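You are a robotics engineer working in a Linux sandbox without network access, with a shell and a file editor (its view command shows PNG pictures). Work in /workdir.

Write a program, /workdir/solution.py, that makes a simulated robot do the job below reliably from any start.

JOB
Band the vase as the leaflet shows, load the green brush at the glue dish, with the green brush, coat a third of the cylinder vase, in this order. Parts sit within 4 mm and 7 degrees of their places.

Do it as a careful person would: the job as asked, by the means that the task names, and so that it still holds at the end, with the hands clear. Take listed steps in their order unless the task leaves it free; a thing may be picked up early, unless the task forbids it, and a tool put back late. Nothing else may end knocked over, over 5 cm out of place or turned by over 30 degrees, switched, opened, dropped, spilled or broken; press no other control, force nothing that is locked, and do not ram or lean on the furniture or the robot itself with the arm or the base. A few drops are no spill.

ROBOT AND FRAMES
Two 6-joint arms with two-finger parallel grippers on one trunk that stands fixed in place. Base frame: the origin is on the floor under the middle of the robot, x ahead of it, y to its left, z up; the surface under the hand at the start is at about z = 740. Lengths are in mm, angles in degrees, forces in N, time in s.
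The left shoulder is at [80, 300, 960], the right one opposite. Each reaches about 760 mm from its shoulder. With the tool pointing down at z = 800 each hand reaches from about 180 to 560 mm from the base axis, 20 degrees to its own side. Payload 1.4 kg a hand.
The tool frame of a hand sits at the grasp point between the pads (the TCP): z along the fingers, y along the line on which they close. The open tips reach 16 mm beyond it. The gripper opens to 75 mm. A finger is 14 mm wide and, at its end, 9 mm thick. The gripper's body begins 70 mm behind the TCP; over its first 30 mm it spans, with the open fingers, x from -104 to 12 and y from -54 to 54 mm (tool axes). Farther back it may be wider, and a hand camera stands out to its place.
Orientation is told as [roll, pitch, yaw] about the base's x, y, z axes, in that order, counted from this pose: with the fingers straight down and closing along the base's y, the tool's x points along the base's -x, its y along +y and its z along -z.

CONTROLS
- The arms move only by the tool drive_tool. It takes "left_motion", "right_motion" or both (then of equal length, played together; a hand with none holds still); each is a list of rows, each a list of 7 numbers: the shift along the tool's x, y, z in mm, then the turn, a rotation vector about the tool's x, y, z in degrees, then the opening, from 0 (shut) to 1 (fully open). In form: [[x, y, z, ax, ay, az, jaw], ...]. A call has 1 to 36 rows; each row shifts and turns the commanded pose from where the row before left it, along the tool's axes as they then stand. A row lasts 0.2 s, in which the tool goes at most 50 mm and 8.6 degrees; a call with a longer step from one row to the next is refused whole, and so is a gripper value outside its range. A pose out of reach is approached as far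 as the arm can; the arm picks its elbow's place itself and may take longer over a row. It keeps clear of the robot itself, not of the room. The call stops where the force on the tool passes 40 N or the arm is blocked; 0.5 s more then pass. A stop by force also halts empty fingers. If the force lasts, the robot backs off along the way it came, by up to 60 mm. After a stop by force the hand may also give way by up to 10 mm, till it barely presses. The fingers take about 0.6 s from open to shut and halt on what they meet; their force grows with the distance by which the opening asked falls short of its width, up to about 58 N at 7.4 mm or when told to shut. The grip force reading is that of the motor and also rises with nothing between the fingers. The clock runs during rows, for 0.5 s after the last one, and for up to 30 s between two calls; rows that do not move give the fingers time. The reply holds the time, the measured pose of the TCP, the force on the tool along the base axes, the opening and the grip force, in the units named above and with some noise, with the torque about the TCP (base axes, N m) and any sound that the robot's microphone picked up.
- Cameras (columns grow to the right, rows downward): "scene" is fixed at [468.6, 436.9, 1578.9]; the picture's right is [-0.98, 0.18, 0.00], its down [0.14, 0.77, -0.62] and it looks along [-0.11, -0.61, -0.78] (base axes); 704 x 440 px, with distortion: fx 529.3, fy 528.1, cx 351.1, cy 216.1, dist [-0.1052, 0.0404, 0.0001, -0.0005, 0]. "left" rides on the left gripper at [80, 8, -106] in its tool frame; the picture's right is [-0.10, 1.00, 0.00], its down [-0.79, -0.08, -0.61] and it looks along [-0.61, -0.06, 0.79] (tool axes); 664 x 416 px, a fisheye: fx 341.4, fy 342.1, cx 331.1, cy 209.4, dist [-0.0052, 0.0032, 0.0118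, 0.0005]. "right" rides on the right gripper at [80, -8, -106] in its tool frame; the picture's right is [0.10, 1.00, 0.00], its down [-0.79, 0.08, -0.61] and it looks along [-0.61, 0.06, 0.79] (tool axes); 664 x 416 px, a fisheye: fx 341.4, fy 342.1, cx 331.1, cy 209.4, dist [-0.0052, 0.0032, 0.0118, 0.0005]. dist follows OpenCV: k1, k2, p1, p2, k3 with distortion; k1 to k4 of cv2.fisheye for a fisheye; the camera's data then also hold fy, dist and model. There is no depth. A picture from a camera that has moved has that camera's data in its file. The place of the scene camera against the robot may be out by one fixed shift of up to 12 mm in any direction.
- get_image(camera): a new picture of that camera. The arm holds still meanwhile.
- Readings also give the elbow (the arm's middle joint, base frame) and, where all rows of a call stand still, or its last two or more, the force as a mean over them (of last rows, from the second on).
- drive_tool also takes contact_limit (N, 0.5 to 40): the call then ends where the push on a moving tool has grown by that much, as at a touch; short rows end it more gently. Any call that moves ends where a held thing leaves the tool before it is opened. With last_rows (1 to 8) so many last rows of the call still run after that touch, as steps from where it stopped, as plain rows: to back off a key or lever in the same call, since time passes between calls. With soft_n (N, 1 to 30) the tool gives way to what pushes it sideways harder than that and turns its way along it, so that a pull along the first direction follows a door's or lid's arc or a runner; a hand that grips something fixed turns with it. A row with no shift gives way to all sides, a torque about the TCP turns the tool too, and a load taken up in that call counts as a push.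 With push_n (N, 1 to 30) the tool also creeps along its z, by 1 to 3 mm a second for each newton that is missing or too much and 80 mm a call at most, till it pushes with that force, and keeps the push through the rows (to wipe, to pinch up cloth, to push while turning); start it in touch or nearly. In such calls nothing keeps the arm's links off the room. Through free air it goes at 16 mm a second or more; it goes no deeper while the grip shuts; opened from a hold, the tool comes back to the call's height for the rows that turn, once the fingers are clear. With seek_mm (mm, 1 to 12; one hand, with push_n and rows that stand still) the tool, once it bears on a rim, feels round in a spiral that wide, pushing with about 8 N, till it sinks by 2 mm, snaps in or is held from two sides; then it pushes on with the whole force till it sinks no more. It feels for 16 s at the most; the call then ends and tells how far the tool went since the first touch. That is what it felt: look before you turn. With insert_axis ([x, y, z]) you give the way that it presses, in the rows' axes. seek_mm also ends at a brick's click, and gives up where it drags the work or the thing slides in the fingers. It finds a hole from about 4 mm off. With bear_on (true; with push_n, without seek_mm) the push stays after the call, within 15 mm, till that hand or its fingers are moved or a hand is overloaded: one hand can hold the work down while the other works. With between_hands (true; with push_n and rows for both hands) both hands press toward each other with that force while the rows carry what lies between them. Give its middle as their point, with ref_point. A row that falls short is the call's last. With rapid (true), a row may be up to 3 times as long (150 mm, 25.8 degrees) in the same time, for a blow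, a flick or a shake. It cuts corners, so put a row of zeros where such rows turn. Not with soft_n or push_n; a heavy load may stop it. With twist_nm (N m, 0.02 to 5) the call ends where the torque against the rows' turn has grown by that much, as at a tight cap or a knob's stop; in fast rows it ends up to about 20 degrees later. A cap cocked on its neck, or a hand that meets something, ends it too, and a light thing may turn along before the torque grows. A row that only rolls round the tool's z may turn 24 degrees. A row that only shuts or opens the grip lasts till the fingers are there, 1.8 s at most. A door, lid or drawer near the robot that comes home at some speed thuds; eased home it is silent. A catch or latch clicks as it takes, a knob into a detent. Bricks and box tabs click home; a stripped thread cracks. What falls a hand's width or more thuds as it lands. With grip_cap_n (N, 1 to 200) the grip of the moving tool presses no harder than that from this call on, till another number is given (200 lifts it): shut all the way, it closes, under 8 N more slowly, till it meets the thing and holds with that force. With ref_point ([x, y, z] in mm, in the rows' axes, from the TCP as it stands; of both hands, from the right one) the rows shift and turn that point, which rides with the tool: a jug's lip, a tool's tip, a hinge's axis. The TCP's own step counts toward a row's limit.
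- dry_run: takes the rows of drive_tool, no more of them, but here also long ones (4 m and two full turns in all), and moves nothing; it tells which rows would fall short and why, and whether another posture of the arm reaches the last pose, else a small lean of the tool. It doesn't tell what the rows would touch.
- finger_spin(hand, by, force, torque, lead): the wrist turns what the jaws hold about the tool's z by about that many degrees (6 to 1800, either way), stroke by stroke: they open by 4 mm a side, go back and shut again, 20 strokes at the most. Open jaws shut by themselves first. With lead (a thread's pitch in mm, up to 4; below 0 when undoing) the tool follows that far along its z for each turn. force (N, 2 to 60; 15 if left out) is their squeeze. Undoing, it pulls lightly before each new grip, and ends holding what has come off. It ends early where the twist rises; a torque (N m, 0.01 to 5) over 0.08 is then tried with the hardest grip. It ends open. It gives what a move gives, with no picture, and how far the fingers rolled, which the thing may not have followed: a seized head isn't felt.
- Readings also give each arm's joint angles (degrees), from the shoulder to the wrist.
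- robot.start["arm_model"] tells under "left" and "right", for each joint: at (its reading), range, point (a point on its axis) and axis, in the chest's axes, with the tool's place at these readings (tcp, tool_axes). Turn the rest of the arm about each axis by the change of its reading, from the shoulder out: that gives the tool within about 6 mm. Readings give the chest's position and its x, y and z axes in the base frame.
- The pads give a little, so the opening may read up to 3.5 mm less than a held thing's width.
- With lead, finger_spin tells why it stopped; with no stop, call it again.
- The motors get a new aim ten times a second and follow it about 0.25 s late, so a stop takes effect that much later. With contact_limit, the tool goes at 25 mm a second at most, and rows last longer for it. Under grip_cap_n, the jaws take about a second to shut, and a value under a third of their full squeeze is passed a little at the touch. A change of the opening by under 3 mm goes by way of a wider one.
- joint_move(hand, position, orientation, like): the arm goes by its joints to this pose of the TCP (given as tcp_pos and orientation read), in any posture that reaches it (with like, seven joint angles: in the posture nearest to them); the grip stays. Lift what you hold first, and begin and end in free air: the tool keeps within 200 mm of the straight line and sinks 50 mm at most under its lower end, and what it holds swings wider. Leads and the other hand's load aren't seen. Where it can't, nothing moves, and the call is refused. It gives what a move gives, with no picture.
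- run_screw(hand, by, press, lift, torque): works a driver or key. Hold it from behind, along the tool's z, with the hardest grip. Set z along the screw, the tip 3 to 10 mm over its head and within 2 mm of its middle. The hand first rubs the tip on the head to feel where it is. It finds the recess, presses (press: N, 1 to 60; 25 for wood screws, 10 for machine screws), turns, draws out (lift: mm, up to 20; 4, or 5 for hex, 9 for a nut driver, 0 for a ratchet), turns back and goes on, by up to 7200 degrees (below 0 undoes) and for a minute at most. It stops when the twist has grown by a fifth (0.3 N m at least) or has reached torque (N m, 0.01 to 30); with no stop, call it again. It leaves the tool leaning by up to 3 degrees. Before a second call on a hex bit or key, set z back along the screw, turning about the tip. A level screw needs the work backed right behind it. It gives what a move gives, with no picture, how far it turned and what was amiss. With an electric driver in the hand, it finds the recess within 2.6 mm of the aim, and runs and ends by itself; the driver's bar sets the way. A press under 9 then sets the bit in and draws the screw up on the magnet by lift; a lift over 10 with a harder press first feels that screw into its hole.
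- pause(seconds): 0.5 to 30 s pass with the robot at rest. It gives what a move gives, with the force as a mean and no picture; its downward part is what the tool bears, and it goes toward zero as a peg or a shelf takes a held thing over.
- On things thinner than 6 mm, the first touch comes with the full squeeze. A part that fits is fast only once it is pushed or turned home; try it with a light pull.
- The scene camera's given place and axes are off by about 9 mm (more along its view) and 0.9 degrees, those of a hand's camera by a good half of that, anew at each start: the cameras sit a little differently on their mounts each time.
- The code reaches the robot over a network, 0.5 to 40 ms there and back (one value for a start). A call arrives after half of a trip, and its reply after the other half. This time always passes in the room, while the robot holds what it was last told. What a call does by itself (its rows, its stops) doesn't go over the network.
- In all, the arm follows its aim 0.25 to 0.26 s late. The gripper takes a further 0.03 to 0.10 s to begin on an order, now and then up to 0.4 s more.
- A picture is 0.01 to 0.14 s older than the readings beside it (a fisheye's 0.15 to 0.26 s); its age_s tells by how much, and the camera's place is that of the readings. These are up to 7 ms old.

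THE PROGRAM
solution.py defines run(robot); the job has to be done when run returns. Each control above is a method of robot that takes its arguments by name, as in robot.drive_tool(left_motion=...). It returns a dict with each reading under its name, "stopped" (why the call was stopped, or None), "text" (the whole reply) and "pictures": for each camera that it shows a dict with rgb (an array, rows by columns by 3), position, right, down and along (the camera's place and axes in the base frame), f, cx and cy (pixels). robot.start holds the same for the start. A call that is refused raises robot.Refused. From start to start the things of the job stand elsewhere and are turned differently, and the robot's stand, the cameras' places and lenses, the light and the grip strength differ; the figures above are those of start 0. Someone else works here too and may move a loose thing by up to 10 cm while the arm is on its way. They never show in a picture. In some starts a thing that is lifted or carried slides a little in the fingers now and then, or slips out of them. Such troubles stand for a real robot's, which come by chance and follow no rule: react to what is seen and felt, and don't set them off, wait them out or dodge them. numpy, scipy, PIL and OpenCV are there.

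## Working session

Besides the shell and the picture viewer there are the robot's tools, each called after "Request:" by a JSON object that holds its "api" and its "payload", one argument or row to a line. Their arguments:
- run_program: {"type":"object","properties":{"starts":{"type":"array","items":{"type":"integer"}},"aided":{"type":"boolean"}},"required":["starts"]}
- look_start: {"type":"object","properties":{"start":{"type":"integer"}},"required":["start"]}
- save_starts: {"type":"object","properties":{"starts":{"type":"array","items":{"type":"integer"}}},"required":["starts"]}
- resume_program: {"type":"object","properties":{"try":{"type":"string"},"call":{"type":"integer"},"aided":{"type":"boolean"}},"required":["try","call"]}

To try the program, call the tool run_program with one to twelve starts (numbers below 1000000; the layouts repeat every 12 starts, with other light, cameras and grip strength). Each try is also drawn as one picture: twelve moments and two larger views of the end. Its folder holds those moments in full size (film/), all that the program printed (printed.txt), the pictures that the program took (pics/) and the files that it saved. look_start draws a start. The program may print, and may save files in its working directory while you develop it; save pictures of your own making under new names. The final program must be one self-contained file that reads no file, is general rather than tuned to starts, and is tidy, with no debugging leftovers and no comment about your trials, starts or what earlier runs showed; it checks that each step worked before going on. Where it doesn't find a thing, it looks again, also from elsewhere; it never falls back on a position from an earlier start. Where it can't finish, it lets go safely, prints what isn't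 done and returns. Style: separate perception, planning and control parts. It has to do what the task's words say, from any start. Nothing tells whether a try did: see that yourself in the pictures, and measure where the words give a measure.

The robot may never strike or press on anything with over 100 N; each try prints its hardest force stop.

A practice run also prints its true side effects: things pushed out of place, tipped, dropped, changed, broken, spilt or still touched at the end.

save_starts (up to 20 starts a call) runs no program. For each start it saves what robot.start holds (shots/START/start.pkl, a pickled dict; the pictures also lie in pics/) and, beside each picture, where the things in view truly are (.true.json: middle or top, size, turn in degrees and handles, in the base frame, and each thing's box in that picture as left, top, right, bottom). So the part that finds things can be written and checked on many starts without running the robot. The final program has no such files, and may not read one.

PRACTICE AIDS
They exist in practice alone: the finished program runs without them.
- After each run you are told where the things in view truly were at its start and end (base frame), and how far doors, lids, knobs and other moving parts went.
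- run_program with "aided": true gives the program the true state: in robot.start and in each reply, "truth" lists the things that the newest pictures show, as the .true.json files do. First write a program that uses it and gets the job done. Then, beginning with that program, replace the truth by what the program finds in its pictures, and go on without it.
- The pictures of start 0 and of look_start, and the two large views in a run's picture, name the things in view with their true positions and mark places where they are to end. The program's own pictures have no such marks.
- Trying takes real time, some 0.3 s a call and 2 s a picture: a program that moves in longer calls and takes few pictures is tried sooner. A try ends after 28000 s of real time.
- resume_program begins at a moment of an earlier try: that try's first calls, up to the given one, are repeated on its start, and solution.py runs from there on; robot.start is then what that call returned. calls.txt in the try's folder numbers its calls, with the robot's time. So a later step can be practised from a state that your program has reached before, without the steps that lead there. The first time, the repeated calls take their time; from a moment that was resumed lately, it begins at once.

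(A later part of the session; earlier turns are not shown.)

View /workdir/runs/002_start2/pics/000_scene.png

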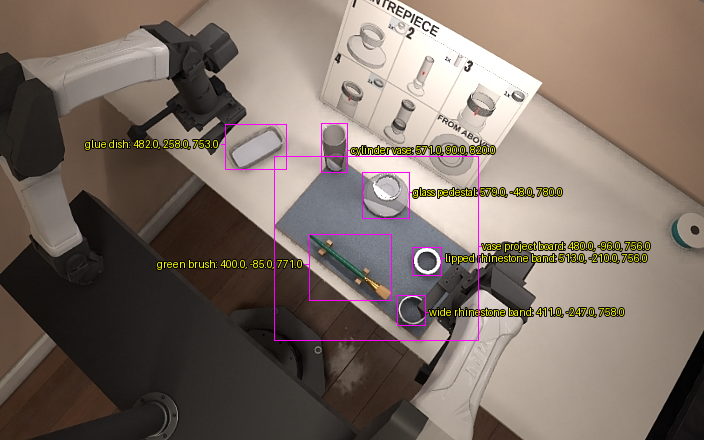

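View /workdir/viz/r0.png

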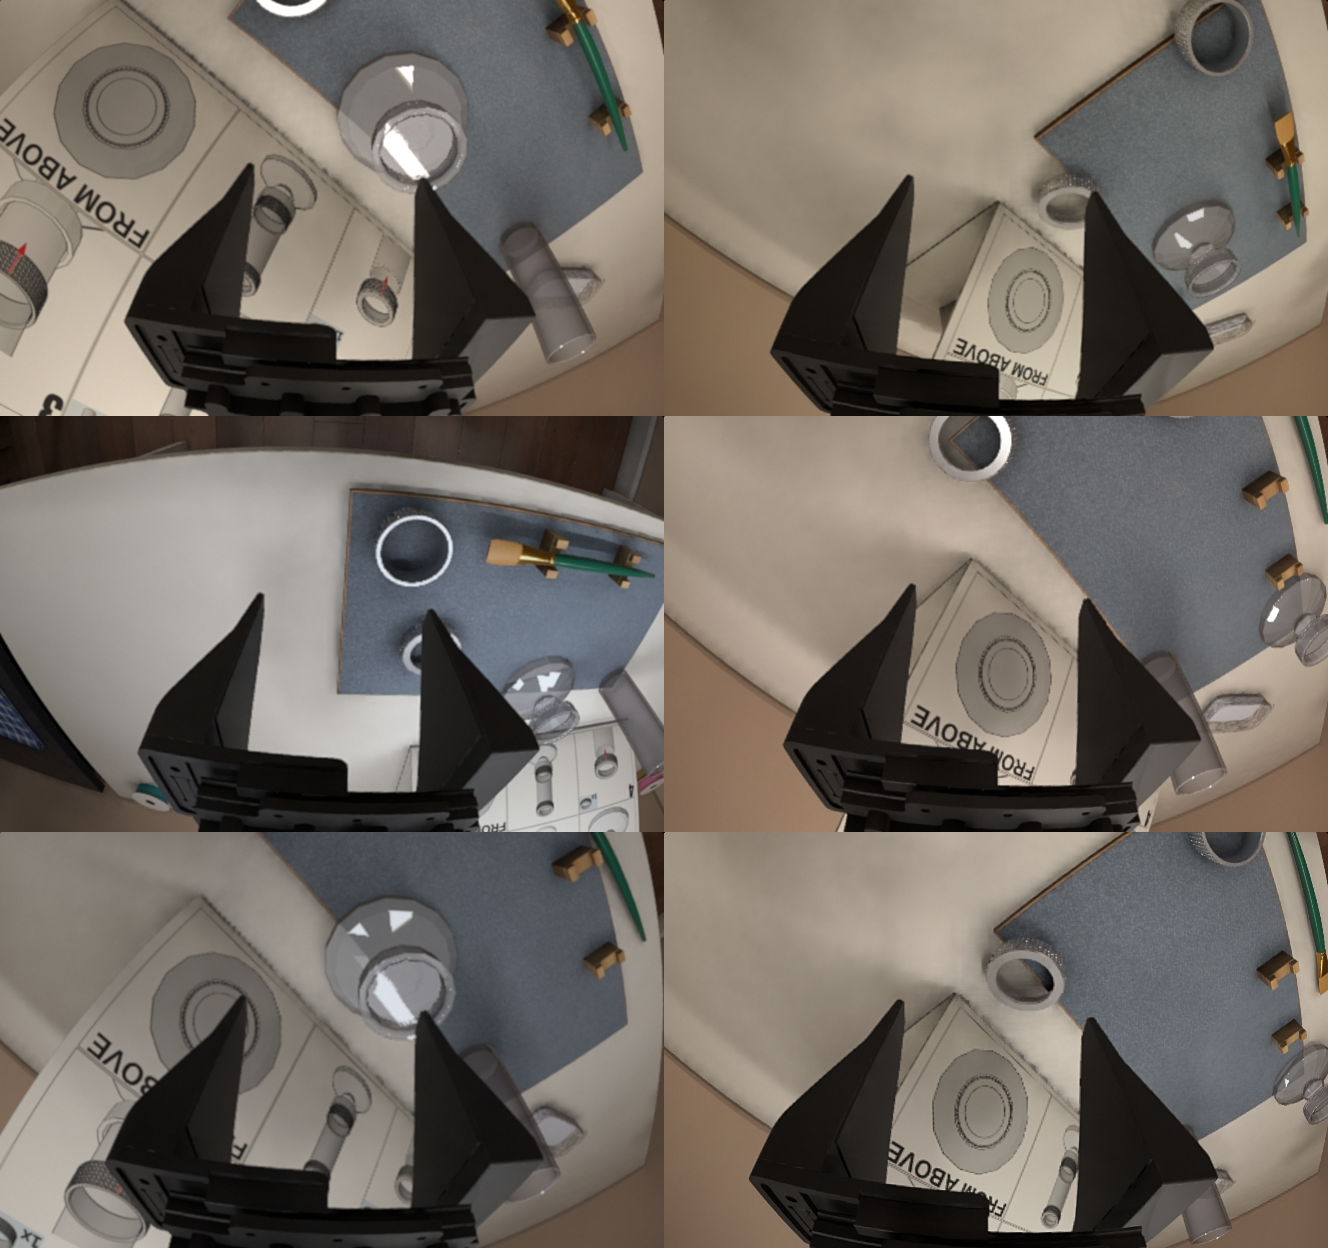

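View /workdir/viz/r1.png

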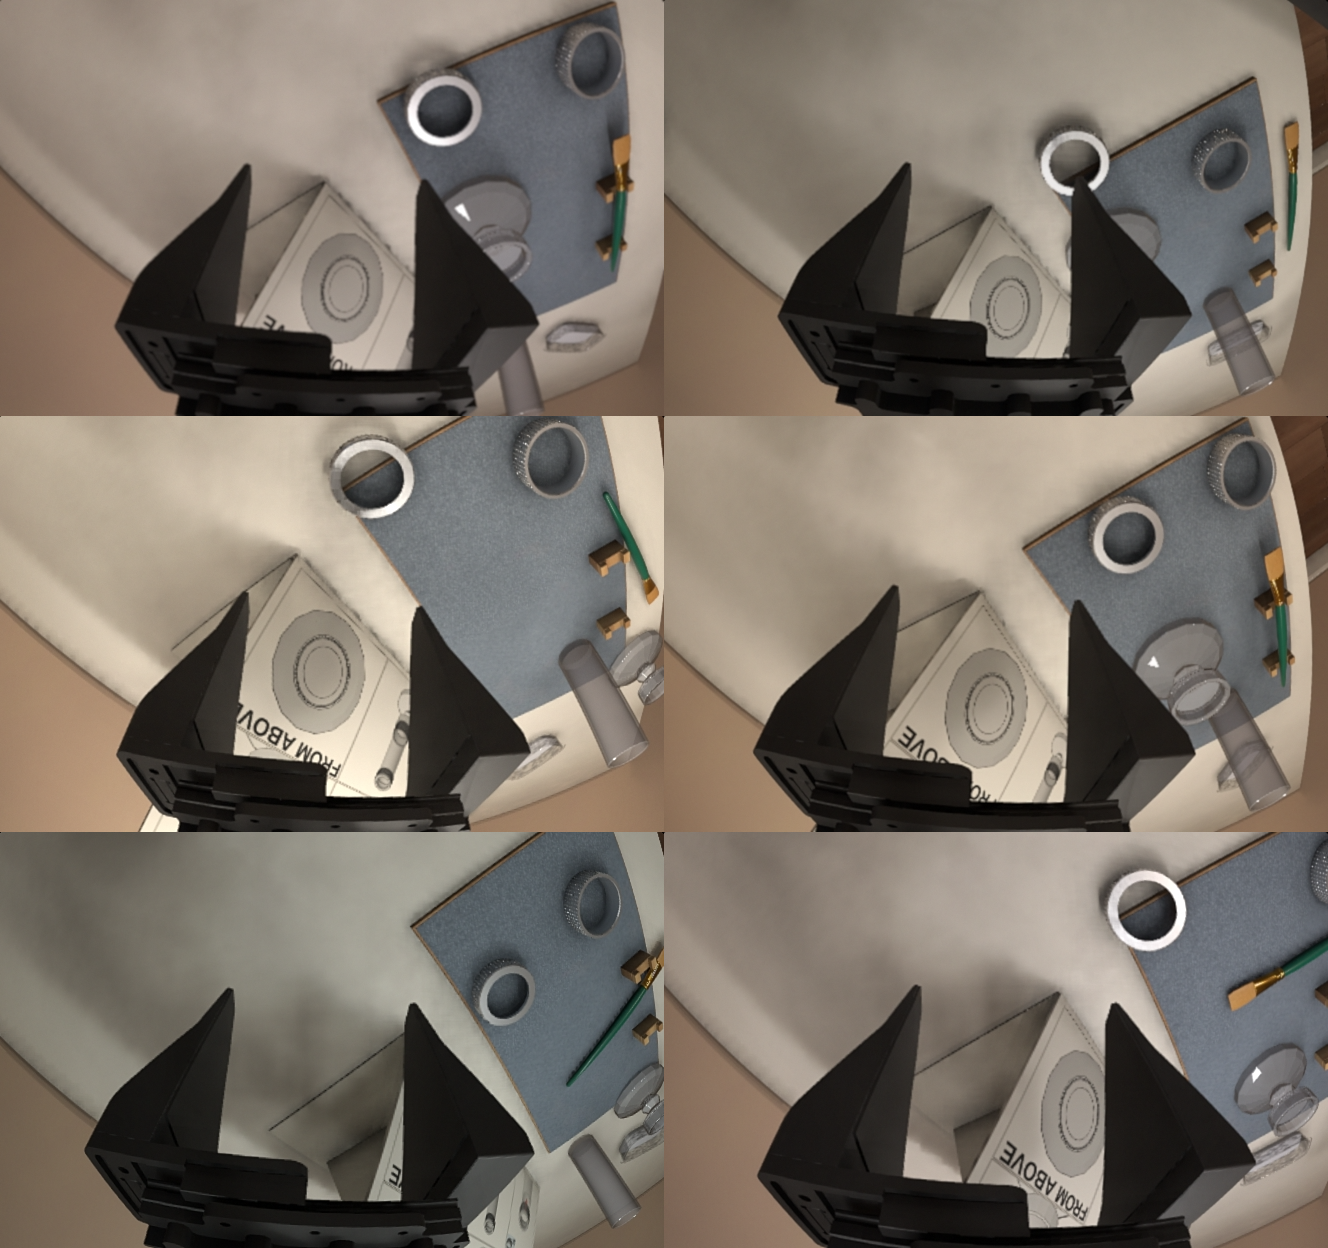

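```bash
cd /workdir; python3 -c "
import cv2, numpy as np
a=cv2.imread('shots/2/pics/000_scene.png')[0:200,310:560]
b=cv2.imread('shots/9/pics/000_scene.png')[30:280,370:640]
c=cv2.imread('shots/1/pics/000_scene.png')[20:290,120:370]
ims=[cv2.resize(i,None,fx=4,fy=4,interpolation=cv2.INTER_CUBIC) for i in (a,b,c)]
for k,i in enumerate(ims): cv2.imwrite(f'viz/leaf{k}.png',i)
"
```

```text
(no output)
```

View /workdir/viz/leaf0.png

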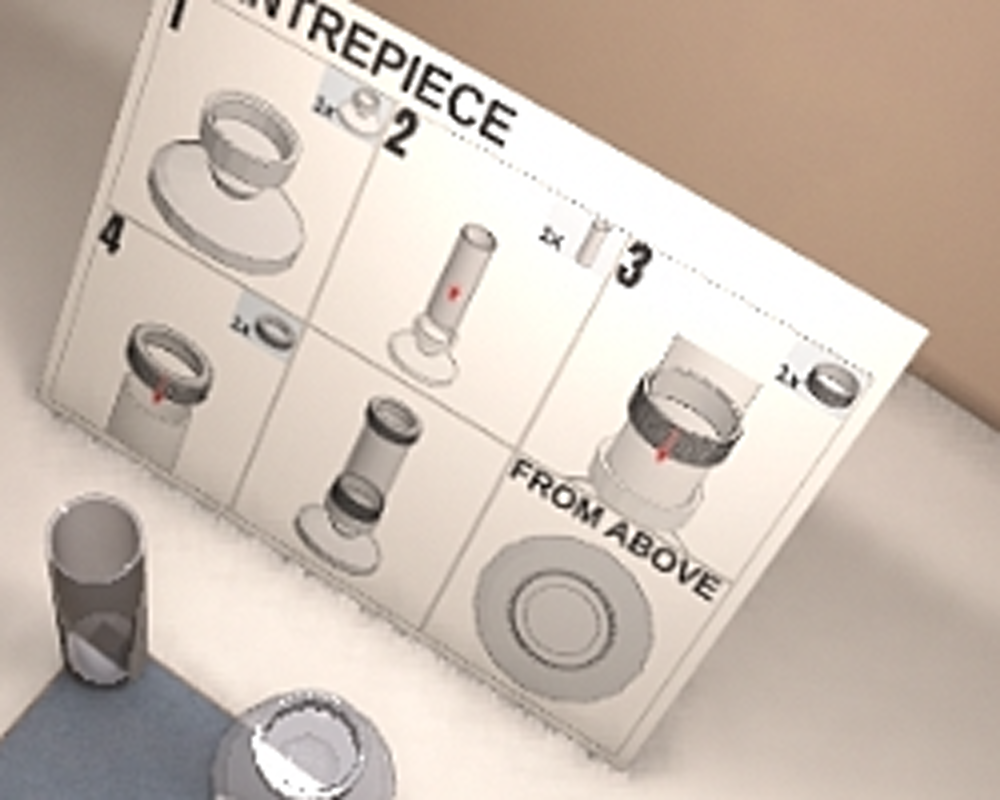

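View /workdir/viz/leaf1.png

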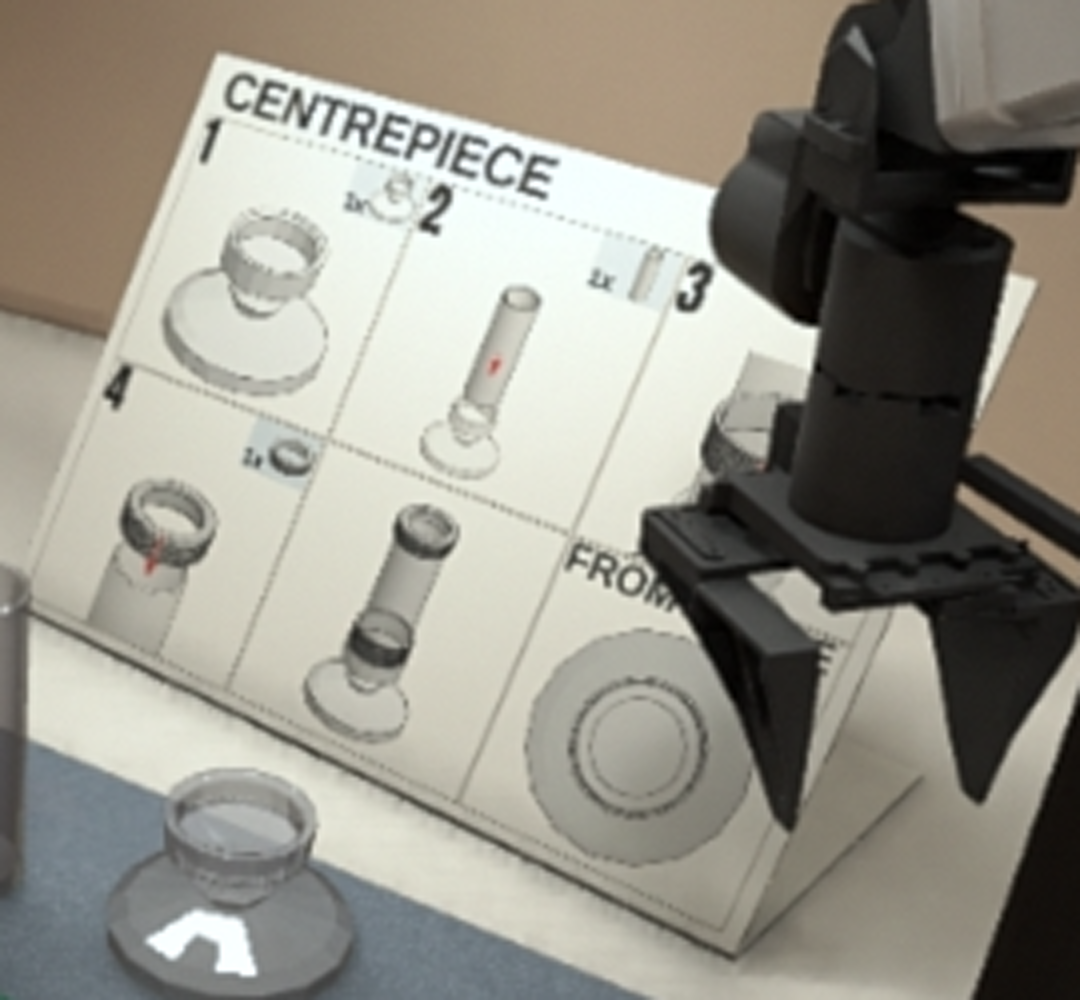

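Request:
{"api": "save_starts", "payload": {
  "starts": [12,13,14,15,16,17,18,19,20,21,22,23,24,25,26,27,28,29,30,31]
}}

```text
shots/12: start.pkl, pics/000_scene.true.json, pics/000_right.true.json, pics/000_left.true.json
shots/13: start.pkl, pics/000_scene.true.json, pics/000_right.true.json, pics/000_left.true.json
shots/14: start.pkl, pics/000_scene.true.json, pics/000_right.true.json, pics/000_left.true.json
shots/15: start.pkl, pics/000_scene.true.json, pics/000_right.true.json, pics/000_left.true.json
shots/16: start.pkl, pics/000_scene.true.json, pics/000_right.true.json, pics/000_left.true.json
shots/17: start.pkl, pics/000_scene.true.json, pics/000_right.true.json, pics/000_left.true.json
shots/18: start.pkl, pics/000_scene.true.json, pics/000_right.true.json, pics/000_left.true.json
shots/19: start.pkl, pics/000_scene.true.json, pics/000_right.true.json, pics/000_left.true.json
shots/20: start.pkl, pics/000_scene.true.json, pics/000_right.true.json, pics/000_left.true.json
shots/21: start.pkl, pics/000_scene.true.json, pics/000_right.true.json, pics/000_left.true.json
shots/22: start.pkl, pics/000_scene.true.json, pics/000_right.true.json, pics/000_left.true.json
shots/23: start.pkl, pics/000_scene.true.json, pics/000_right.true.json, pics/000_left.true.json
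shots/24: start.pkl, pics/000_scene.true.json, pics/000_right.true.json, pics/000_left.true.json
shots/25: start.pkl, pics/000_scene.true.json, pics/000_right.true.json, pics/000_left.true.json
shots/26: start.pkl, pics/000_scene.true.json, pics/000_right.true.json, pics/000_left.true.json
shots/27: start.pkl, pics/000_scene.true.json, pics/000_right.true.json, pics/000_left.true.json
shots/28: start.pkl, pics/000_scene.true.json, pics/000_right.true.json, pics/000_left.true.json
shots/29: start.pkl, pics/000_scene.true.json, pics/000_right.true.json, pics/000_left.true.json
shots/30: start.pkl, pics/000_scene.true.json, pics/000_right.true.json, pics/000_left.true.json
shots/31: start.pkl, pics/000_scene.true.json, pics/000_right.true.json, pics/000_left.true.json
```

```bash
cd /workdir; pip list 2>/dev/null; which gcc g++ clang; python3 --version; python3 -c "
import json,pickle
for i in [0,12,24,1,13,25,4,16,28]:
    s=pickle.load(open(f'shots/{i}/start.pkl','rb'))
    p=s['pictures']
    print('---',i, s['left_tcp_pos'], s['right_tcp_pos'], p['scene']['position'],p['scene']['f'],p['left']['f'],p['right']['f'],p['right']['dist'])
    th={}
    for c in ['scene','left','right']:
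        for t in json.load(open(f'shots/{i}/pics/000_{c}.true.json'))['things']: th[t['name']]=t
    print([(n.split()[0],t['centre'],t['tilt']) for n,t in th.items()])
"
```

```text
Python 3.13.15
--- 0 [397.3, 300.6, 883.0] [396.9, -299.2, 883.1] [ 468.6  436.9 1578.9] 529.3 341.4 341.4 [-0.0052  0.0032  0.0118  0.0005]
[('glass', [410.0, -245.0, 780.0], 0), ('cylinder', [534.0, -84.0, 820.0], 0), ('wide', [208.0, -277.0, 757.0], 15), ('lipped', [310.0, -334.0, 756.0], 0), ('green', [331.0, -97.0, 771.0], 1), ('glue', [621.0, 40.0, 753.0], 0), ('vase', [526.0, -386.0, 873.0], 0), ('vase', [385.0, -158.0, 756.0], 0)]
--- 12 [397.2, 301.7, 882.6] [396.3, -297.2, 883.0] [ 199.7  208.9 1684.6] 543.7 341.4 341.4 [-0.0052  0.0032  0.0118  0.0005]
[('glass', [410.0, -245.0, 780.0], 0), ('cylinder', [534.0, -84.0, 820.0], 0), ('wide', [208.0, -277.0, 757.0], 15), ('lipped', [310.0, -334.0, 756.0], 0), ('green', [331.0, -97.0, 771.0], 1), ('glue', [621.0, 40.0, 753.0], 0), ('vase', [526.0, -386.0, 873.0], 0), ('vase', [385.0, -158.0, 756.0], 0)]
--- 24 [397.5, 301.4, 882.6] [396.9, -299.4, 883.3] [ 299.6  175.6 1711.4] 539.3 341.4 341.4 [-0.0052  0.0032  0.0118  0.0005]
[('glass', [410.0, -245.0, 780.0], 0), ('cylinder', [534.0, -84.0, 820.0], 0), ('wide', [208.0, -277.0, 757.0], 15), ('lipped', [310.0, -334.0, 756.0], 0), ('green', [331.0, -97.0, 771.0], 1), ('glue', [621.0, 40.0, 753.0], 0), ('vase', [526.0, -386.0, 873.0], 0), ('vase', [385.0, -158.0, 756.0], 0)]
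--- 1 [397.3, 298.6, 882.7] [302.4, -301.8, 883.3] [ 661.5  591.3 1500.8] 531.4 341.4 341.4 [-0.0052  0.0032  0.0118  0.0005]
[('glass', [453.0, -74.0, 780.0], 0), ('cylinder', [612.0, -80.0, 809.0], 43), ('wide', [240.0, -146.0, 758.0], 0), ('lipped', [406.0, -231.0, 753.0], 11), ('green', [362.0, 16.0, 771.0], 1), ('glue', [709.0, 131.0, 753.0], 0), ('vase', [410.0, -49.0, 756.0], 0), ('vase', [630.0, -213.0, 873.0], 0)]
--- 13 [397.5, 304.7, 882.9] [302.8, -298.2, 882.7] [ 533.3  537.8 1581. ] 543.7 341.4 341.4 [-0.0052  0.0032  0.0118  0.0005]
[('glass', [453.0, -74.0, 780.0], 0), ('cylinder', [612.0, -80.0, 809.0], 43), ('wide', [240.0, -146.0, 758.0], 0), ('lipped', [406.0, -231.0, 753.0], 11), ('green', [362.0, 16.0, 771.0], 1), ('glue', [709.0, 131.0, 753.0], 0), ('vase', [410.0, -49.0, 756.0], 0), ('vase', [630.0, -213.0, 873.0], 0)]
--- 25 [397.5, 304.8, 882.9] [302.7, -298.0, 882.5] [ 573.5  531.3 1578.5] 543.7 341.4 341.4 [-0.0052  0.0032  0.0118  0.0005]
[('glass', [453.0, -74.0, 780.0], 0), ('cylinder', [612.0, -80.0, 809.0], 43), ('wide', [240.0, -146.0, 758.0], 0), ('lipped', [406.0, -231.0, 753.0], 11), ('green', [362.0, 16.0, 771.0], 1), ('glue', [709.0, 131.0, 753.0], 0), ('vase', [410.0, -49.0, 756.0], 0), ('vase', [630.0, -213.0, 873.0], 0)]
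--- 4 [397.2, 297.4, 885.1] [396.8, -298.5, 883.3] [  29.4  -24.5 1468.3] 344.0 341.4 341.4 [-0.0052  0.0032  0.0118  0.0005]
[('glass', [416.0, -247.0, 780.0], 0), ('cylinder', [511.0, -137.0, 820.0], 0), ('wide', [208.0, -256.0, 758.0], 0), ('lipped', [217.0, -397.0, 748.0], 0), ('green', [287.0, -67.0, 750.0], 48), ('glue', [620.0, 40.0, 753.0], 0), ('vase', [594.0, -318.0, 873.0], 0), ('vase', [375.0, -156.0, 756.0], 0)]
--- 16 [396.7, 301.8, 885.0] [396.4, -298.3, 883.1] [ 625.   470.  1590.5] 488.6 341.4 341.4 [-0.0052  0.0032  0.0118  0.0005]
[('glass', [416.0, -247.0, 780.0], 0), ('cylinder', [511.0, -137.0, 820.0], 0), ('wide', [208.0, -256.0, 758.0], 0), ('lipped', [217.0, -397.0, 748.0], 0), ('green', [287.0, -67.0, 750.0], 48), ('glue', [620.0, 40.0, 753.0], 0), ('vase', [375.0, -156.0, 756.0], 0), ('vase', [594.0, -318.0, 873.0], 0)]
--- 28 [396.7, 301.8, 885.0] [396.5, -298.5, 883.2] [ 212.4   56.9 1825.7] 543.7 341.4 341.4 [-0.0052  0.0032  0.0118  0.0005]
[('glass', [416.0, -247.0, 780.0], 0), ('cylinder', [511.0, -137.0, 820.0], 0), ('wide', [208.0, -256.0, 758.0], 0), ('lipped', [217.0, -397.0, 748.0], 0), ('green', [287.0, -67.0, 750.0], 48), ('glue', [620.0, 40.0, 753.0], 0), ('vase', [375.0, -156.0, 756.0], 0), ('vase', [594.0, -318.0, 873.0], 0)]which: no gcc in (/usr/local/sbin:/usr/local/bin:/usr/sbin:/usr/bin:/sbin:/bin)
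which: no g++ in (/usr/local/sbin:/usr/local/bin:/usr/sbin:/usr/bin:/sbin:/bin)
which: no clang in (/usr/local/sbin:/usr/local/bin:/usr/sbin:/usr/bin:/sbin:/bin)
```

```bash
mkdir -p /workdir/src /workdir/exp /workdir/tools; cd /workdir
cat > exp/base.py <<'EOF'
import math, pickle, os, sys, time
import numpy as np, cv2
from scipy.spatial.transform import Rotation as Rot
DOWN = np.diag([-1.0, 1.0, -1.0])
def rotv(v): return Rot.from_rotvec(v, degrees=True).as_matrix()
def logr(R): return Rot.from_matrix(R).as_rotvec(degrees=True)
def pose(R, p):
    T = np.eye(4); T[:3, :3] = R; T[:3, 3] = p; return T
def inv(T): return pose(T[:3, :3].T, -T[:3, :3].T @ T[:3, 3])
def rx(a): return rotv([a, 0, 0])
def ry(a): return rotv([0, a, 0])
def rz(a): return rotv([0, 0, a])
def read_pose(r, h):
    return pose(Rot.from_euler('xyz', r[h + '_orientation'], degrees=True).as_matrix() @ DOWN, r[h + '_tcp_pos'])
SIDE = {'left': 1, 'right': -1}
def canon(r, h):
    q = np.delete(np.array(r[h + '_joint angles'], float), 2)
    if h == 'left': q = np.array([-q[0], q[1], q[2], q[3], 180 - q[4], -q[5]])
    return q
def chain(h, q):
    T = pose(rz(q[0]), [60, 300 * SIDE[h], 960]); out = [T]
    for R, p in ((ry(q[1]), [20, 0, 0]), (ry(q[2]), [0, 0, 264]), (ry(q[3]), [-60, 0, 245]), (rx(q[4] - 90), [0, 0, 73.8]), (rz(q[5]), [0, 0, 0]), (np.eye(3), [44.2, 0, 166.5])):
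        T = T @ pose(R, p); out.append(T)
    return out
def fk(h, q): return chain(h, q)[-1]
LO = np.array([-148, -88, 2, -88, 2, -118.]); HI = np.array([148, 118, 175, 88, 178, 118.])
def ik(h, T):
    R = T[:3, :3]
    w = T[:3, 3] - R @ [44.2, 0, 166.5] - [60, 300 * SIDE[h], 960]
    q1 = math.degrees(math.atan2(w[1], w[0]))
    M = rz(-q1) @ R
    s = math.degrees(math.atan2(M[0, 2], M[2, 2])) % 360
    q5 = math.degrees(math.asin(np.clip(-M[1, 2], -1, 1)))
    q6 = math.degrees(math.atan2(M[1, 0], M[1, 1]))
    a = math.hypot(w[0], w[1]) - 20 - 73.8 * math.sin(math.radians(s)); b = w[2] - 73.8 * math.cos(math.radians(s))
    l2 = math.hypot(60, 245); c = (a * a + b * b - 264 ** 2 - l2 ** 2) / (2 * 264 * l2)
    if abs(c) > 1: return None
    e = math.acos(c)
    q2 = math.degrees(math.atan2(a, b) - math.atan2(l2 * math.sin(e), 264 + l2 * c))
    q3 = math.degrees(e + math.atan2(60, 245))
    q = np.array([q1, q2, q3, s - q2 - q3, q5 + 90, q6])
    return q if (q >= LO).all() and (q <= HI).all() else None
def tool(yaw, tilt=0, side=0):
    return rz(yaw) @ ry(-tilt) @ rx(side) @ DOWN
class Bot:
    def __init__(s, robot):
        s.r = robot; s.last = robot.start; s.log = []
        s.cmd = {h: read_pose(s.last, h) for h in SIDE}; s.jaw = {h: 1.0 for h in SIDE}
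    def note(s, kind, r, **kw):
        d = {k: v for k, v in r.items() if k != 'text'}; d.update(kind=kind, cmd={h: s.cmd[h].copy() for h in SIDE}, **kw); s.log.append(d); s.last = r
    def play(s, h, Ts, jaw=None, **kw):
        if jaw is not None: s.jaw[h] = jaw
        for i in range(0, len(Ts), 36):
            rows = []
            for T in Ts[i:i + 36]:
                D = inv(s.cmd[h]) @ T; rows.append([*map(float, D[:3, 3]), *map(float, logr(D[:3, :3])), s.jaw[h]]); s.cmd[h] = T
            r = s.r.drive_tool(**{h + '_motion': rows}, **kw); s.note('move', r, hand=h)
            if r['stopped']:
                print('stopped', r['stopped']); s.cmd[h] = read_pose(r, h); return False
        return True
    def line(s, h, T, step=30, astep=6, hold=1, **kw):
        A = s.cmd[h]; w = logr(A[:3, :3].T @ T[:3, :3]); d = T[:3, 3] - A[:3, 3]
        n = max(1, math.ceil(max(np.linalg.norm(d) / step, np.linalg.norm(w) / astep)))
        return s.play(h, [pose(A[:3, :3] @ rotv(w * k / n), A[:3, 3] + d * k / n) for k in range(1, n + 1)] + [T] * hold, **kw)
    def joints(s, h, q, hold=1, **kw):
        q0 = ik(h, s.cmd[h]); n = 1
        while True:
            Ts = [fk(h, q0 + (q - q0) * k / n) for k in range(n + 1)]
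            Ds = [inv(a) @ b for a, b in zip(Ts, Ts[1:])]
            if max(max(np.linalg.norm(D[:3, 3]) / 35, np.linalg.norm(logr(D[:3, :3])) / 7) for D in Ds) <= 1: break
            n += 1
        return s.play(h, Ts[1:] + Ts[-1:] * hold, **kw)
    def pic(s, c):
        r = s.r.get_image(camera=c); s.note('pic', r, cam=c); return r['pictures'][c]
    def err(s, h):
        M = read_pose(s.last, h); C = s.cmd[h]
        return np.round(M[:3, 3] - C[:3, 3], 1), np.round(logr(M[:3, :3] @ C[:3, :3].T), 1)
    def save(s): pickle.dump({'start': s.r.start, 'log': s.log}, open('log.pkl', 'wb'))
def truth(r): return {t['name']: t for t in r['truth']}
EOF
python3 - <<'EOF'
import sys; sys.path.insert(0,'/workdir/exp')
from base import *
for i in [0,1,5,9]:
    s=pickle.load(open(f'/workdir/shots/{i}/start.pkl','rb'))
    for h in SIDE:
        T=read_pose(s,h); q=canon(s,h); F=fk(h,q)
        print(h,np.round(F[:3,3]-T[:3,3],1),np.round(logr(F[:3,:3]@T[:3,:3].T),2),np.round(ik(h,T)-q,2))
EOF
```

```text
left [-0.4  0.2  0.2] [ 0.   -0.01  0.  ] [-0.03  0.09 -0.09  0.01  0.   -0.03]
right [-0.4 -0.3  0. ] [ 0.   -0.01 -0.  ] [ 0.05  0.09 -0.13  0.04  0.    0.05]
left [0.1 0.1 0.3] [ 0.  -0.1  0. ] [-0.01  0.1  -0.07  0.07  0.   -0.01]
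right [-0.4  0.1  0.1] [ 0.01  0.01 -0.  ] [-0.01  0.09 -0.08 -0.02  0.01 -0.01]
left [-0.1  0.3  0.3] [ 0.  -0.   0.1] [-0.06  0.04  0.01 -0.05  0.    0.04]
right [-0.1  0.1  0.2] [ 0.    0.01 -0.  ] [-0.02  0.03  0.01 -0.04 -0.   -0.02]
left [-0.5 -0.1 -0.3] [0.  0.1 0. ] [ 0.02 -0.01 -0.08 -0.01  0.    0.02]
right [ 0.  -0.2 -0. ] [-0.  0. -0.] [ 0.03 -0.01  0.01  0.   -0.    0.03]
```

```bash
cd /workdir; cat > exp/e1.py <<'EOF'
def run(robot):
    b = Bot(robot)
    print(os.getcwd(), os.listdir('.'), os.path.exists('/workdir/exp'), sys.version)
    print([a for a in dir(robot) if not a.startswith('_')])
    views = [('right', (397,-300,1000), 0, 0, 0), ('right', (420,-150,1020), 25, 0, 0), ('right', (470,-130,1050), 25, 20, 0),
             ('right', (400,-130,1020), 60, 0, 0), ('right', (400,-100,1020), -20, 0, 0), ('right', (300,-130,1000), 30, -10, 0),
             ('right', (420,-250,1000), 90, 0, 0), ('right', (380,-150,950), 20, 0, 20), ('right', (380,-150,950), 20, 0, -20),
             ('right', (400,-247,810), 0, 0, 0), ('right', (400,-247,810), 40, 0, 0), ('right', (490,-210,810), 10, 0, 0), ('right', (400,-85,820), 0, 0, 0),
             ('right', (400,-85,880), 30, 0, 0), ('right', (510,-80,880), 30, 20, 0), ('right', (480,-95,860), 30, 45, 0), ('right', (397,-300,1000), 0, 0, 0),
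             ('left', (397,300,1000), 0, 0, 0), ('left', (400,100,1050), -35, 0, 0), ('left', (430,50,1050), -60, 15, 0), ('left', (330,50,1000), -20, 0, 0),
             ('left', (380,200,1000), -80, 0, 0), ('left', (480,150,940), -25, 30, 0), ('left', (450,260,830), 0, 0, 0), ('left', (397,300,1000), 0, 0, 0)]
    for h, p, yaw, tilt, side in views:
        T = pose(tool(yaw, tilt, side), p)
        if ik(h, T) is None: print('unreach', h, p, yaw, tilt); continue
        t0 = time.time()
        b.line(h, T)
        print(h, p, yaw, tilt, side, b.err(h), b.last[h + '_wrist_force'], 't', b.last['time_s'], list(b.last['pictures']), round(time.time() - t0, 2))
        t0 = time.time(); b.pic(h); print('   pic', b.err(h), b.last['time_s'], round(time.time() - t0, 2))
    print(b.log[0].keys()); print(b.last['text'])
    b.save()
EOF
cat exp/base.py exp/e1.py > solution.py
```

```text
(no output)
```

Request:
{"api": "run_program", "payload": {
  "starts": [2],
  "aided": true
}}

```text
start 2: the program crashed; ended at 2 s after 2 calls; force stops 0; side effects: none; picture: runs/005_start2/film.png
truly, at the start (base frame, mm): glass pedestal middle [579.0, -48.0, 780.0], turned 80.0 degrees; cylinder vase middle [571.0, 90.0, 820.0], turned 145.0 degrees; wide rhinestone band middle [411.0, -247.0, 758.0], turned 159.0 degrees; lipped rhinestone band middle [513.0, -210.0, 756.0], turned -154.0 degrees; green brush middle [400.0, -85.0, 771.0], turned -89.0 degrees; glue dish middle [482.0, 258.0, 753.0], turned -109.0 degrees; vase project board middle [480.0, -96.0, 756.0], turned -89.0 degrees
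truly, at the end (base frame, mm): glass pedestal middle [579.0, -48.0, 780.0], turned 80.0 degrees; cylinder vase middle [571.0, 90.0, 820.0], turned 145.0 degrees; wide rhinestone band middle [411.0, -247.0, 758.0], turned 159.0 degrees; lipped rhinestone band middle [513.0, -210.0, 756.0], turned -154.0 degrees; green brush middle [400.0, -85.0, 771.0], turned -89.0 degrees; glue dish middle [482.0, 258.0, 753.0], turned -109.0 degrees; vase project board middle [480.0, -96.0, 756.0], turned -89.0 degrees
/workdir/runs/005_start2 ['.link', 'solution.py', 'printed.txt', 'pics'] True 3.13.15 (main, Aug  5 2026, 12:25:43) [GCC 15.3.0]
['Refused', 'start']
right (397, -300, 1000) 0 0 0 (array([ 1.3, -0.8, -8.4]), array([0.5, 0.6, 0.1])) [-0.3, 0.1, -1.3] t 1.6 [] 2.23
Traceback (most recent call last):
  File "solution.py", line 97, in run
    t0 = time.time(); b.pic(h); print('   pic', b.err(h), b.last['time_s'], round(time.time() - t0, 2))
                                                ~~~~~^^^
  File "solution.py", line 76, in err
    M = read_pose(s.last, h); C = s.cmd[h]
  File "solution.py", line 14, in read_pose
    return pose(Rot.from_euler('xyz', r[h + '_orientation'], degrees=True).as_matrix() @ DOWN, r[h + '_tcp_pos'])
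                                      ~^^^^^^^^^^^^^^^^^^^^
KeyError: 'right_orientation'
```

```bash
cd /workdir; python3 - <<'EOF'
s=open('exp/base.py').read()
s=s.replace("s.log.append(d); s.last = r","s.log.append(d)\n        if 'left_tcp_pos' in r or 'right_tcp_pos' in r: s.last = {**s.last, **r}\n        if kind == 'pic': s.lastpic = r; d['state'] = {k: v for k, v in s.last.items() if k not in ('pictures', 'text', 'arm_model')}")
open('exp/base.py','w').write(s)
s=open('exp/e1.py').read()
s=s.replace("print(b.log[0].keys()); print(b.last['text'])","print(b.log[0].keys()); print(b.last['text']); print(b.lastpic.keys(), b.lastpic['text'])")
s=s.replace("b.pic(h); print('   pic', b.err(h), b.last['time_s'], round(time.time() - t0, 2))","b.pic(h)")
open('exp/e1.py','w').write(s)
EOF
cat exp/base.py exp/e1.py > solution.py
```

```text
(no output)
```

Request:
{"api": "run_program", "payload": {
  "starts": [2],
  "aided": true
}}

```text
start 2: the program ran to its end; ended at 41 s after 36 calls; force stops 0; side effects: none; picture: runs/006_start2/film.png
truly, at the start (base frame, mm): glass pedestal middle [579.0, -48.0, 780.0], turned 80.0 degrees; cylinder vase middle [571.0, 90.0, 820.0], turned 145.0 degrees; wide rhinestone band middle [411.0, -247.0, 758.0], turned 159.0 degrees; lipped rhinestone band middle [513.0, -210.0, 756.0], turned -154.0 degrees; green brush middle [400.0, -85.0, 771.0], turned -89.0 degrees; glue dish middle [482.0, 258.0, 753.0], turned -109.0 degrees; vase project board middle [480.0, -96.0, 756.0], turned -89.0 degrees
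truly, at the end (base frame, mm): glass pedestal middle [579.0, -48.0, 780.0], turned 80.0 degrees; cylinder vase middle [571.0, 90.0, 820.0], turned 145.0 degrees; wide rhinestone band middle [411.0, -247.0, 758.0], turned 159.0 degrees; lipped rhinestone band middle [513.0, -210.0, 756.0], turned -154.0 degrees; green brush middle [400.0, -85.0, 771.0], turned -89.0 degrees; glue dish middle [482.0, 258.0, 753.0], turned -109.0 degrees; vase project board middle [480.0, -96.0, 756.0], turned -89.0 degrees
ay([-2.7, -1.4, -7.4]), array([-0.7,  1.4,  0.6])) [1.9, 0.8, -0.2] t 20.8 [] 2.61
right (400, -85, 880) 30 0 0 (array([ -2. ,  -2.4, -12.3]), array([-0.9,  1.4, -1.4])) [1.0, -1.3, -0.2] t 22.5 [] 2.49
right (510, -80, 880) 30 20 0 (array([-5.8, -2.9,  5.2]), array([-0.6,  0.3, -0.4])) [-2.8, -2.0, -0.6] t 24.1 [] 2.04
right (480, -95, 860) 30 45 0 (array([ -2.3,  -0.2, -10.1]), array([-1.1,  1.5, -0.3])) [1.8, 0.9, -0.6] t 26.0 [] 2.68
right (397, -300, 1000) 0 0 0 (array([-0.7,  2.2,  1.7]), array([ 0.6, -1.2,  0.1])) [-1.7, -0.1, -1.3] t 28.6 [] 3.18
left (397, 300, 1000) 0 0 0 (array([ 0. ,  2.9, -6.2]), array([ 0.6,  0.7, -0.2])) [-0.7, 0.1, -0.6] t 30.2 [] 2.15
unreach left (400, 100, 1050) -35 0
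unreach left (430, 50, 1050) -60 15
unreach left (330, 50, 1000) -20 0
left (380, 200, 1000) -80 0 0 (array([ 0.7,  1.5, -3.5]), array([0.7, 0.8, 1. ])) [1.1, 0.2, 0.4] t 33.8 [] 4.24
left (480, 150, 940) -25 30 0 (array([-1.1, -3.5,  6.3]), array([-0.3, -0.4, -1.5])) [0.0, 0.1, 0.1] t 36.7 [] 3.55
left (450, 260, 830) 0 0 0 (array([-0.7, -1. ,  4. ]), array([-0.6, -0.5, -0.8])) [-2.8, 0.4, -0.7] t 38.9 [] 2.85
left (397, 300, 1000) 0 0 0 (array([-0.1, -4.1, -9.6]), array([-0.5,  1.4,  0.3])) [0.1, 0.2, -1.0] t 41.1 [] 2.59
dict_keys(['stopped', 'time_s', 'left_tcp_pos', 'left_orientation', 'left_wrist_force', 'left_torque', 'left_opening', 'left_finger_force', 'left_joint angles', 'left_elbow', 'right_tcp_pos', 'right_orientation', 'right_wrist_force', 'right_torque', 'right_opening', 'right_finger_force', 'right_joint angles', 'right_elbow', "right joints allow a turn about the tool's z of", 'chest position', 'chest axes', 'truth', 'pictures', 'kind', 'cmd', 'hand'])
time_s: 41.1
left_tcp_pos: [396.9, 295.9, 990.4]
left_orientation: [-0.5, 1.4, 0.3]
left_wrist_force: [0.1, 0.2, -1.0]
left_torque: [-0.01, 0.0, 0.05]
left_opening: 75.1
left_finger_force: 0.0
left_joint angles: [0.4, 26.2, 0.0, 70.1, 85.0, 89.5, 0.6]
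left_elbow: [195.9, 295.4, 1195.6]
right_tcp_pos: [395.2, -298.0, 1002.4]
right_orientation: [0.5, -0.9, 0.1]
right_wrist_force: [-2.7, -0.7, -1.3]
right_torque: [0.03, -0.03, 0.0]
right_opening: 74.9
right_finger_force: 0.1
right_joint angles: [0.1, 23.9, 0.0, 70.4, 84.9, 89.5, 0.0]
right_elbow: [186.1, -301.1, 1200.4]
left joints allow a turn about the tool's z of: [120.0, -120.0]
chest position: [0.0, 0.1, 959.9]
chest axes: [[1.0, 0.0, 0.0], [0.0, 1.0, 0.0], [0.0, 0.0, 1.0]]
dict_keys(['stopped', 'text', 'taken', 'truth', 'pictures']) taken
```

```bash
cd /workdir; head -20 runs/006_start2/printed.txt; ls runs/006_start2 runs/006_start2/pics | head -30; head -5 runs/006_start2/calls.txt
cat > tools/sheet.py <<'EOF'
import sys, cv2, numpy as np
def sheet(ims, out, cols=3, scale=1.0, labels=None):
    h=max(i.shape[0] for i in ims); w=max(i.shape[1] for i in ims); o=[]
    for k,i in enumerate(ims):
        c=np.zeros((h,w,3),np.uint8); c[:i.shape[0],:i.shape[1]]=i
        if scale!=1: c=cv2.resize(c,None,fx=scale,fy=scale,interpolation=cv2.INTER_AREA if scale<1 else cv2.INTER_CUBIC)
        if labels: cv2.putText(c,str(labels[k]),(4,14),0,0.45,(0,255,255),1)
        o.append(c)
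    while len(o)%cols: o.append(np.zeros_like(o[0]))
    cv2.imwrite(out,np.vstack([np.hstack(o[i:i+cols]) for i in range(0,len(o),cols)]))
if __name__=='__main__':
    out,cols,scale,*f=sys.argv[1:]
    sheet([cv2.imread(x) for x in f],out,int(cols),float(scale),[x.split('/')[-1] for x in f])
EOF
python3 tools/sheet.py viz/a.png 3 1 runs/006_start2/pics/0[0-9][1-9]_*.png runs/006_start2/pics/0[1-9]0_*.png
```

```text
/workdir/runs/006_start2 ['.link', 'solution.py', 'printed.txt', 'pics'] True 3.13.15 (main, Aug  5 2026, 12:25:43) [GCC 15.3.0]
['Refused', 'start']
right (397, -300, 1000) 0 0 0 (array([ 0.7, -0.8, -8.4]), array([0.5, 0.9, 0.1])) [-0.7, 0.1, -1.5] t 1.6 [] 2.83
unreach right (420, -150, 1020) 25 0
right (470, -130, 1050) 25 20 0 (array([ 0.3, -0.3,  6.1]), array([ 0.8, -1.1, -0.7])) [-0.9, -0.1, -0.8] t 3.8 [] 2.93
unreach right (400, -130, 1020) 60 0
unreach right (400, -100, 1020) -20 0
unreach right (300, -130, 1000) 30 -10
right (420, -250, 1000) 90 0 0 (array([-1.7,  4.5, -5.7]), array([ 0.1,  1.3, -0.4])) [0.7, 1.4, 0.5] t 7.0 [] 4.27
right (380, -150, 950) 20 0 20 (array([ 1.9, -4.3, -3.5]), array([-0.8,  0.4,  0.5])) [1.7, 0.3, 0.6] t 10.4 [] 4.59
right (380, -150, 950) 20 0 -20 (array([-0.5, -0.5,  2.2]), array([ 0.9, -0.2, -0.2])) [-0.9, -0.6, -0.1] t 12.8 [] 3.0
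right (400, -247, 810) 0 0 0 (array([ 2.7, -1.5,  7.8]), array([-0.8, -0.7, -0.5])) [0.5, -0.8, 0.9] t 14.8 [] 2.51
right (400, -247, 810) 40 0 0 (array([ 2. , -2.7,  2.3]), array([-0.3, -0.1, -1.2])) [0.9, -0.4, 0.1] t 17.0 [] 2.81
right (490, -210, 810) 10 0 0 (array([ 2.2, -1.3,  7.3]), array([-0. , -1.5,  0.6])) [-2.6, -0.4, 0.0] t 18.8 [] 2.31
right (400, -85, 820) 0 0 0 (array([-2.7, -1.4, -7.4]), array([-0.7,  1.4,  0.6])) [1.9, 0.8, -0.2] t 20.8 [] 2.61
right (400, -85, 880) 30 0 0 (array([ -2. ,  -2.4, -12.3]), array([-0.9,  1.4, -1.4])) [1.0, -1.3, -0.2] t 22.5 [] 2.49
right (510, -80, 880) 30 20 0 (array([-5.8, -2.9,  5.2]), array([-0.6,  0.3, -0.4])) [-2.8, -2.0, -0.6] t 24.1 [] 2.04
right (480, -95, 860) 30 45 0 (array([ -2.3,  -0.2, -10.1]), array([-1.1,  1.5, -0.3])) [1.8, 0.9, -0.6] t 26.0 [] 2.68
right (397, -300, 1000) 0 0 0 (array([-0.7,  2.2,  1.7]), array([ 0.6, -1.2,  0.1])) [-1.7, -0.1, -1.3] t 28.6 [] 3.18
left (397, 300, 1000) 0 0 0 (array([ 0. ,  2.9, -6.2]), array([ 0.6,  0.7, -0.2])) [-0.7, 0.1, -0.6] t 30.2 [] 2.15
runs/006_start2:
calls.txt
film
film.png
log.pkl
pics
printed.txt
solution.py

runs/006_start2/pics:
000_left.json
000_left.png
000_right.json
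000_right.png
000_scene.json
000_scene.png
002_right.json
002_right.png
004_right.json
004_right.png
007_right.json
007_right.png
009_right.json
009_right.png
012_right.json
012_right.png
014_right.json
014_right.png
016_right.json
016_right.png
1 1.6 s drive_tool
2 1.6 s get_image
3 3.8 s drive_tool
4 3.8 s get_image
5 7.0 s drive_tool
```

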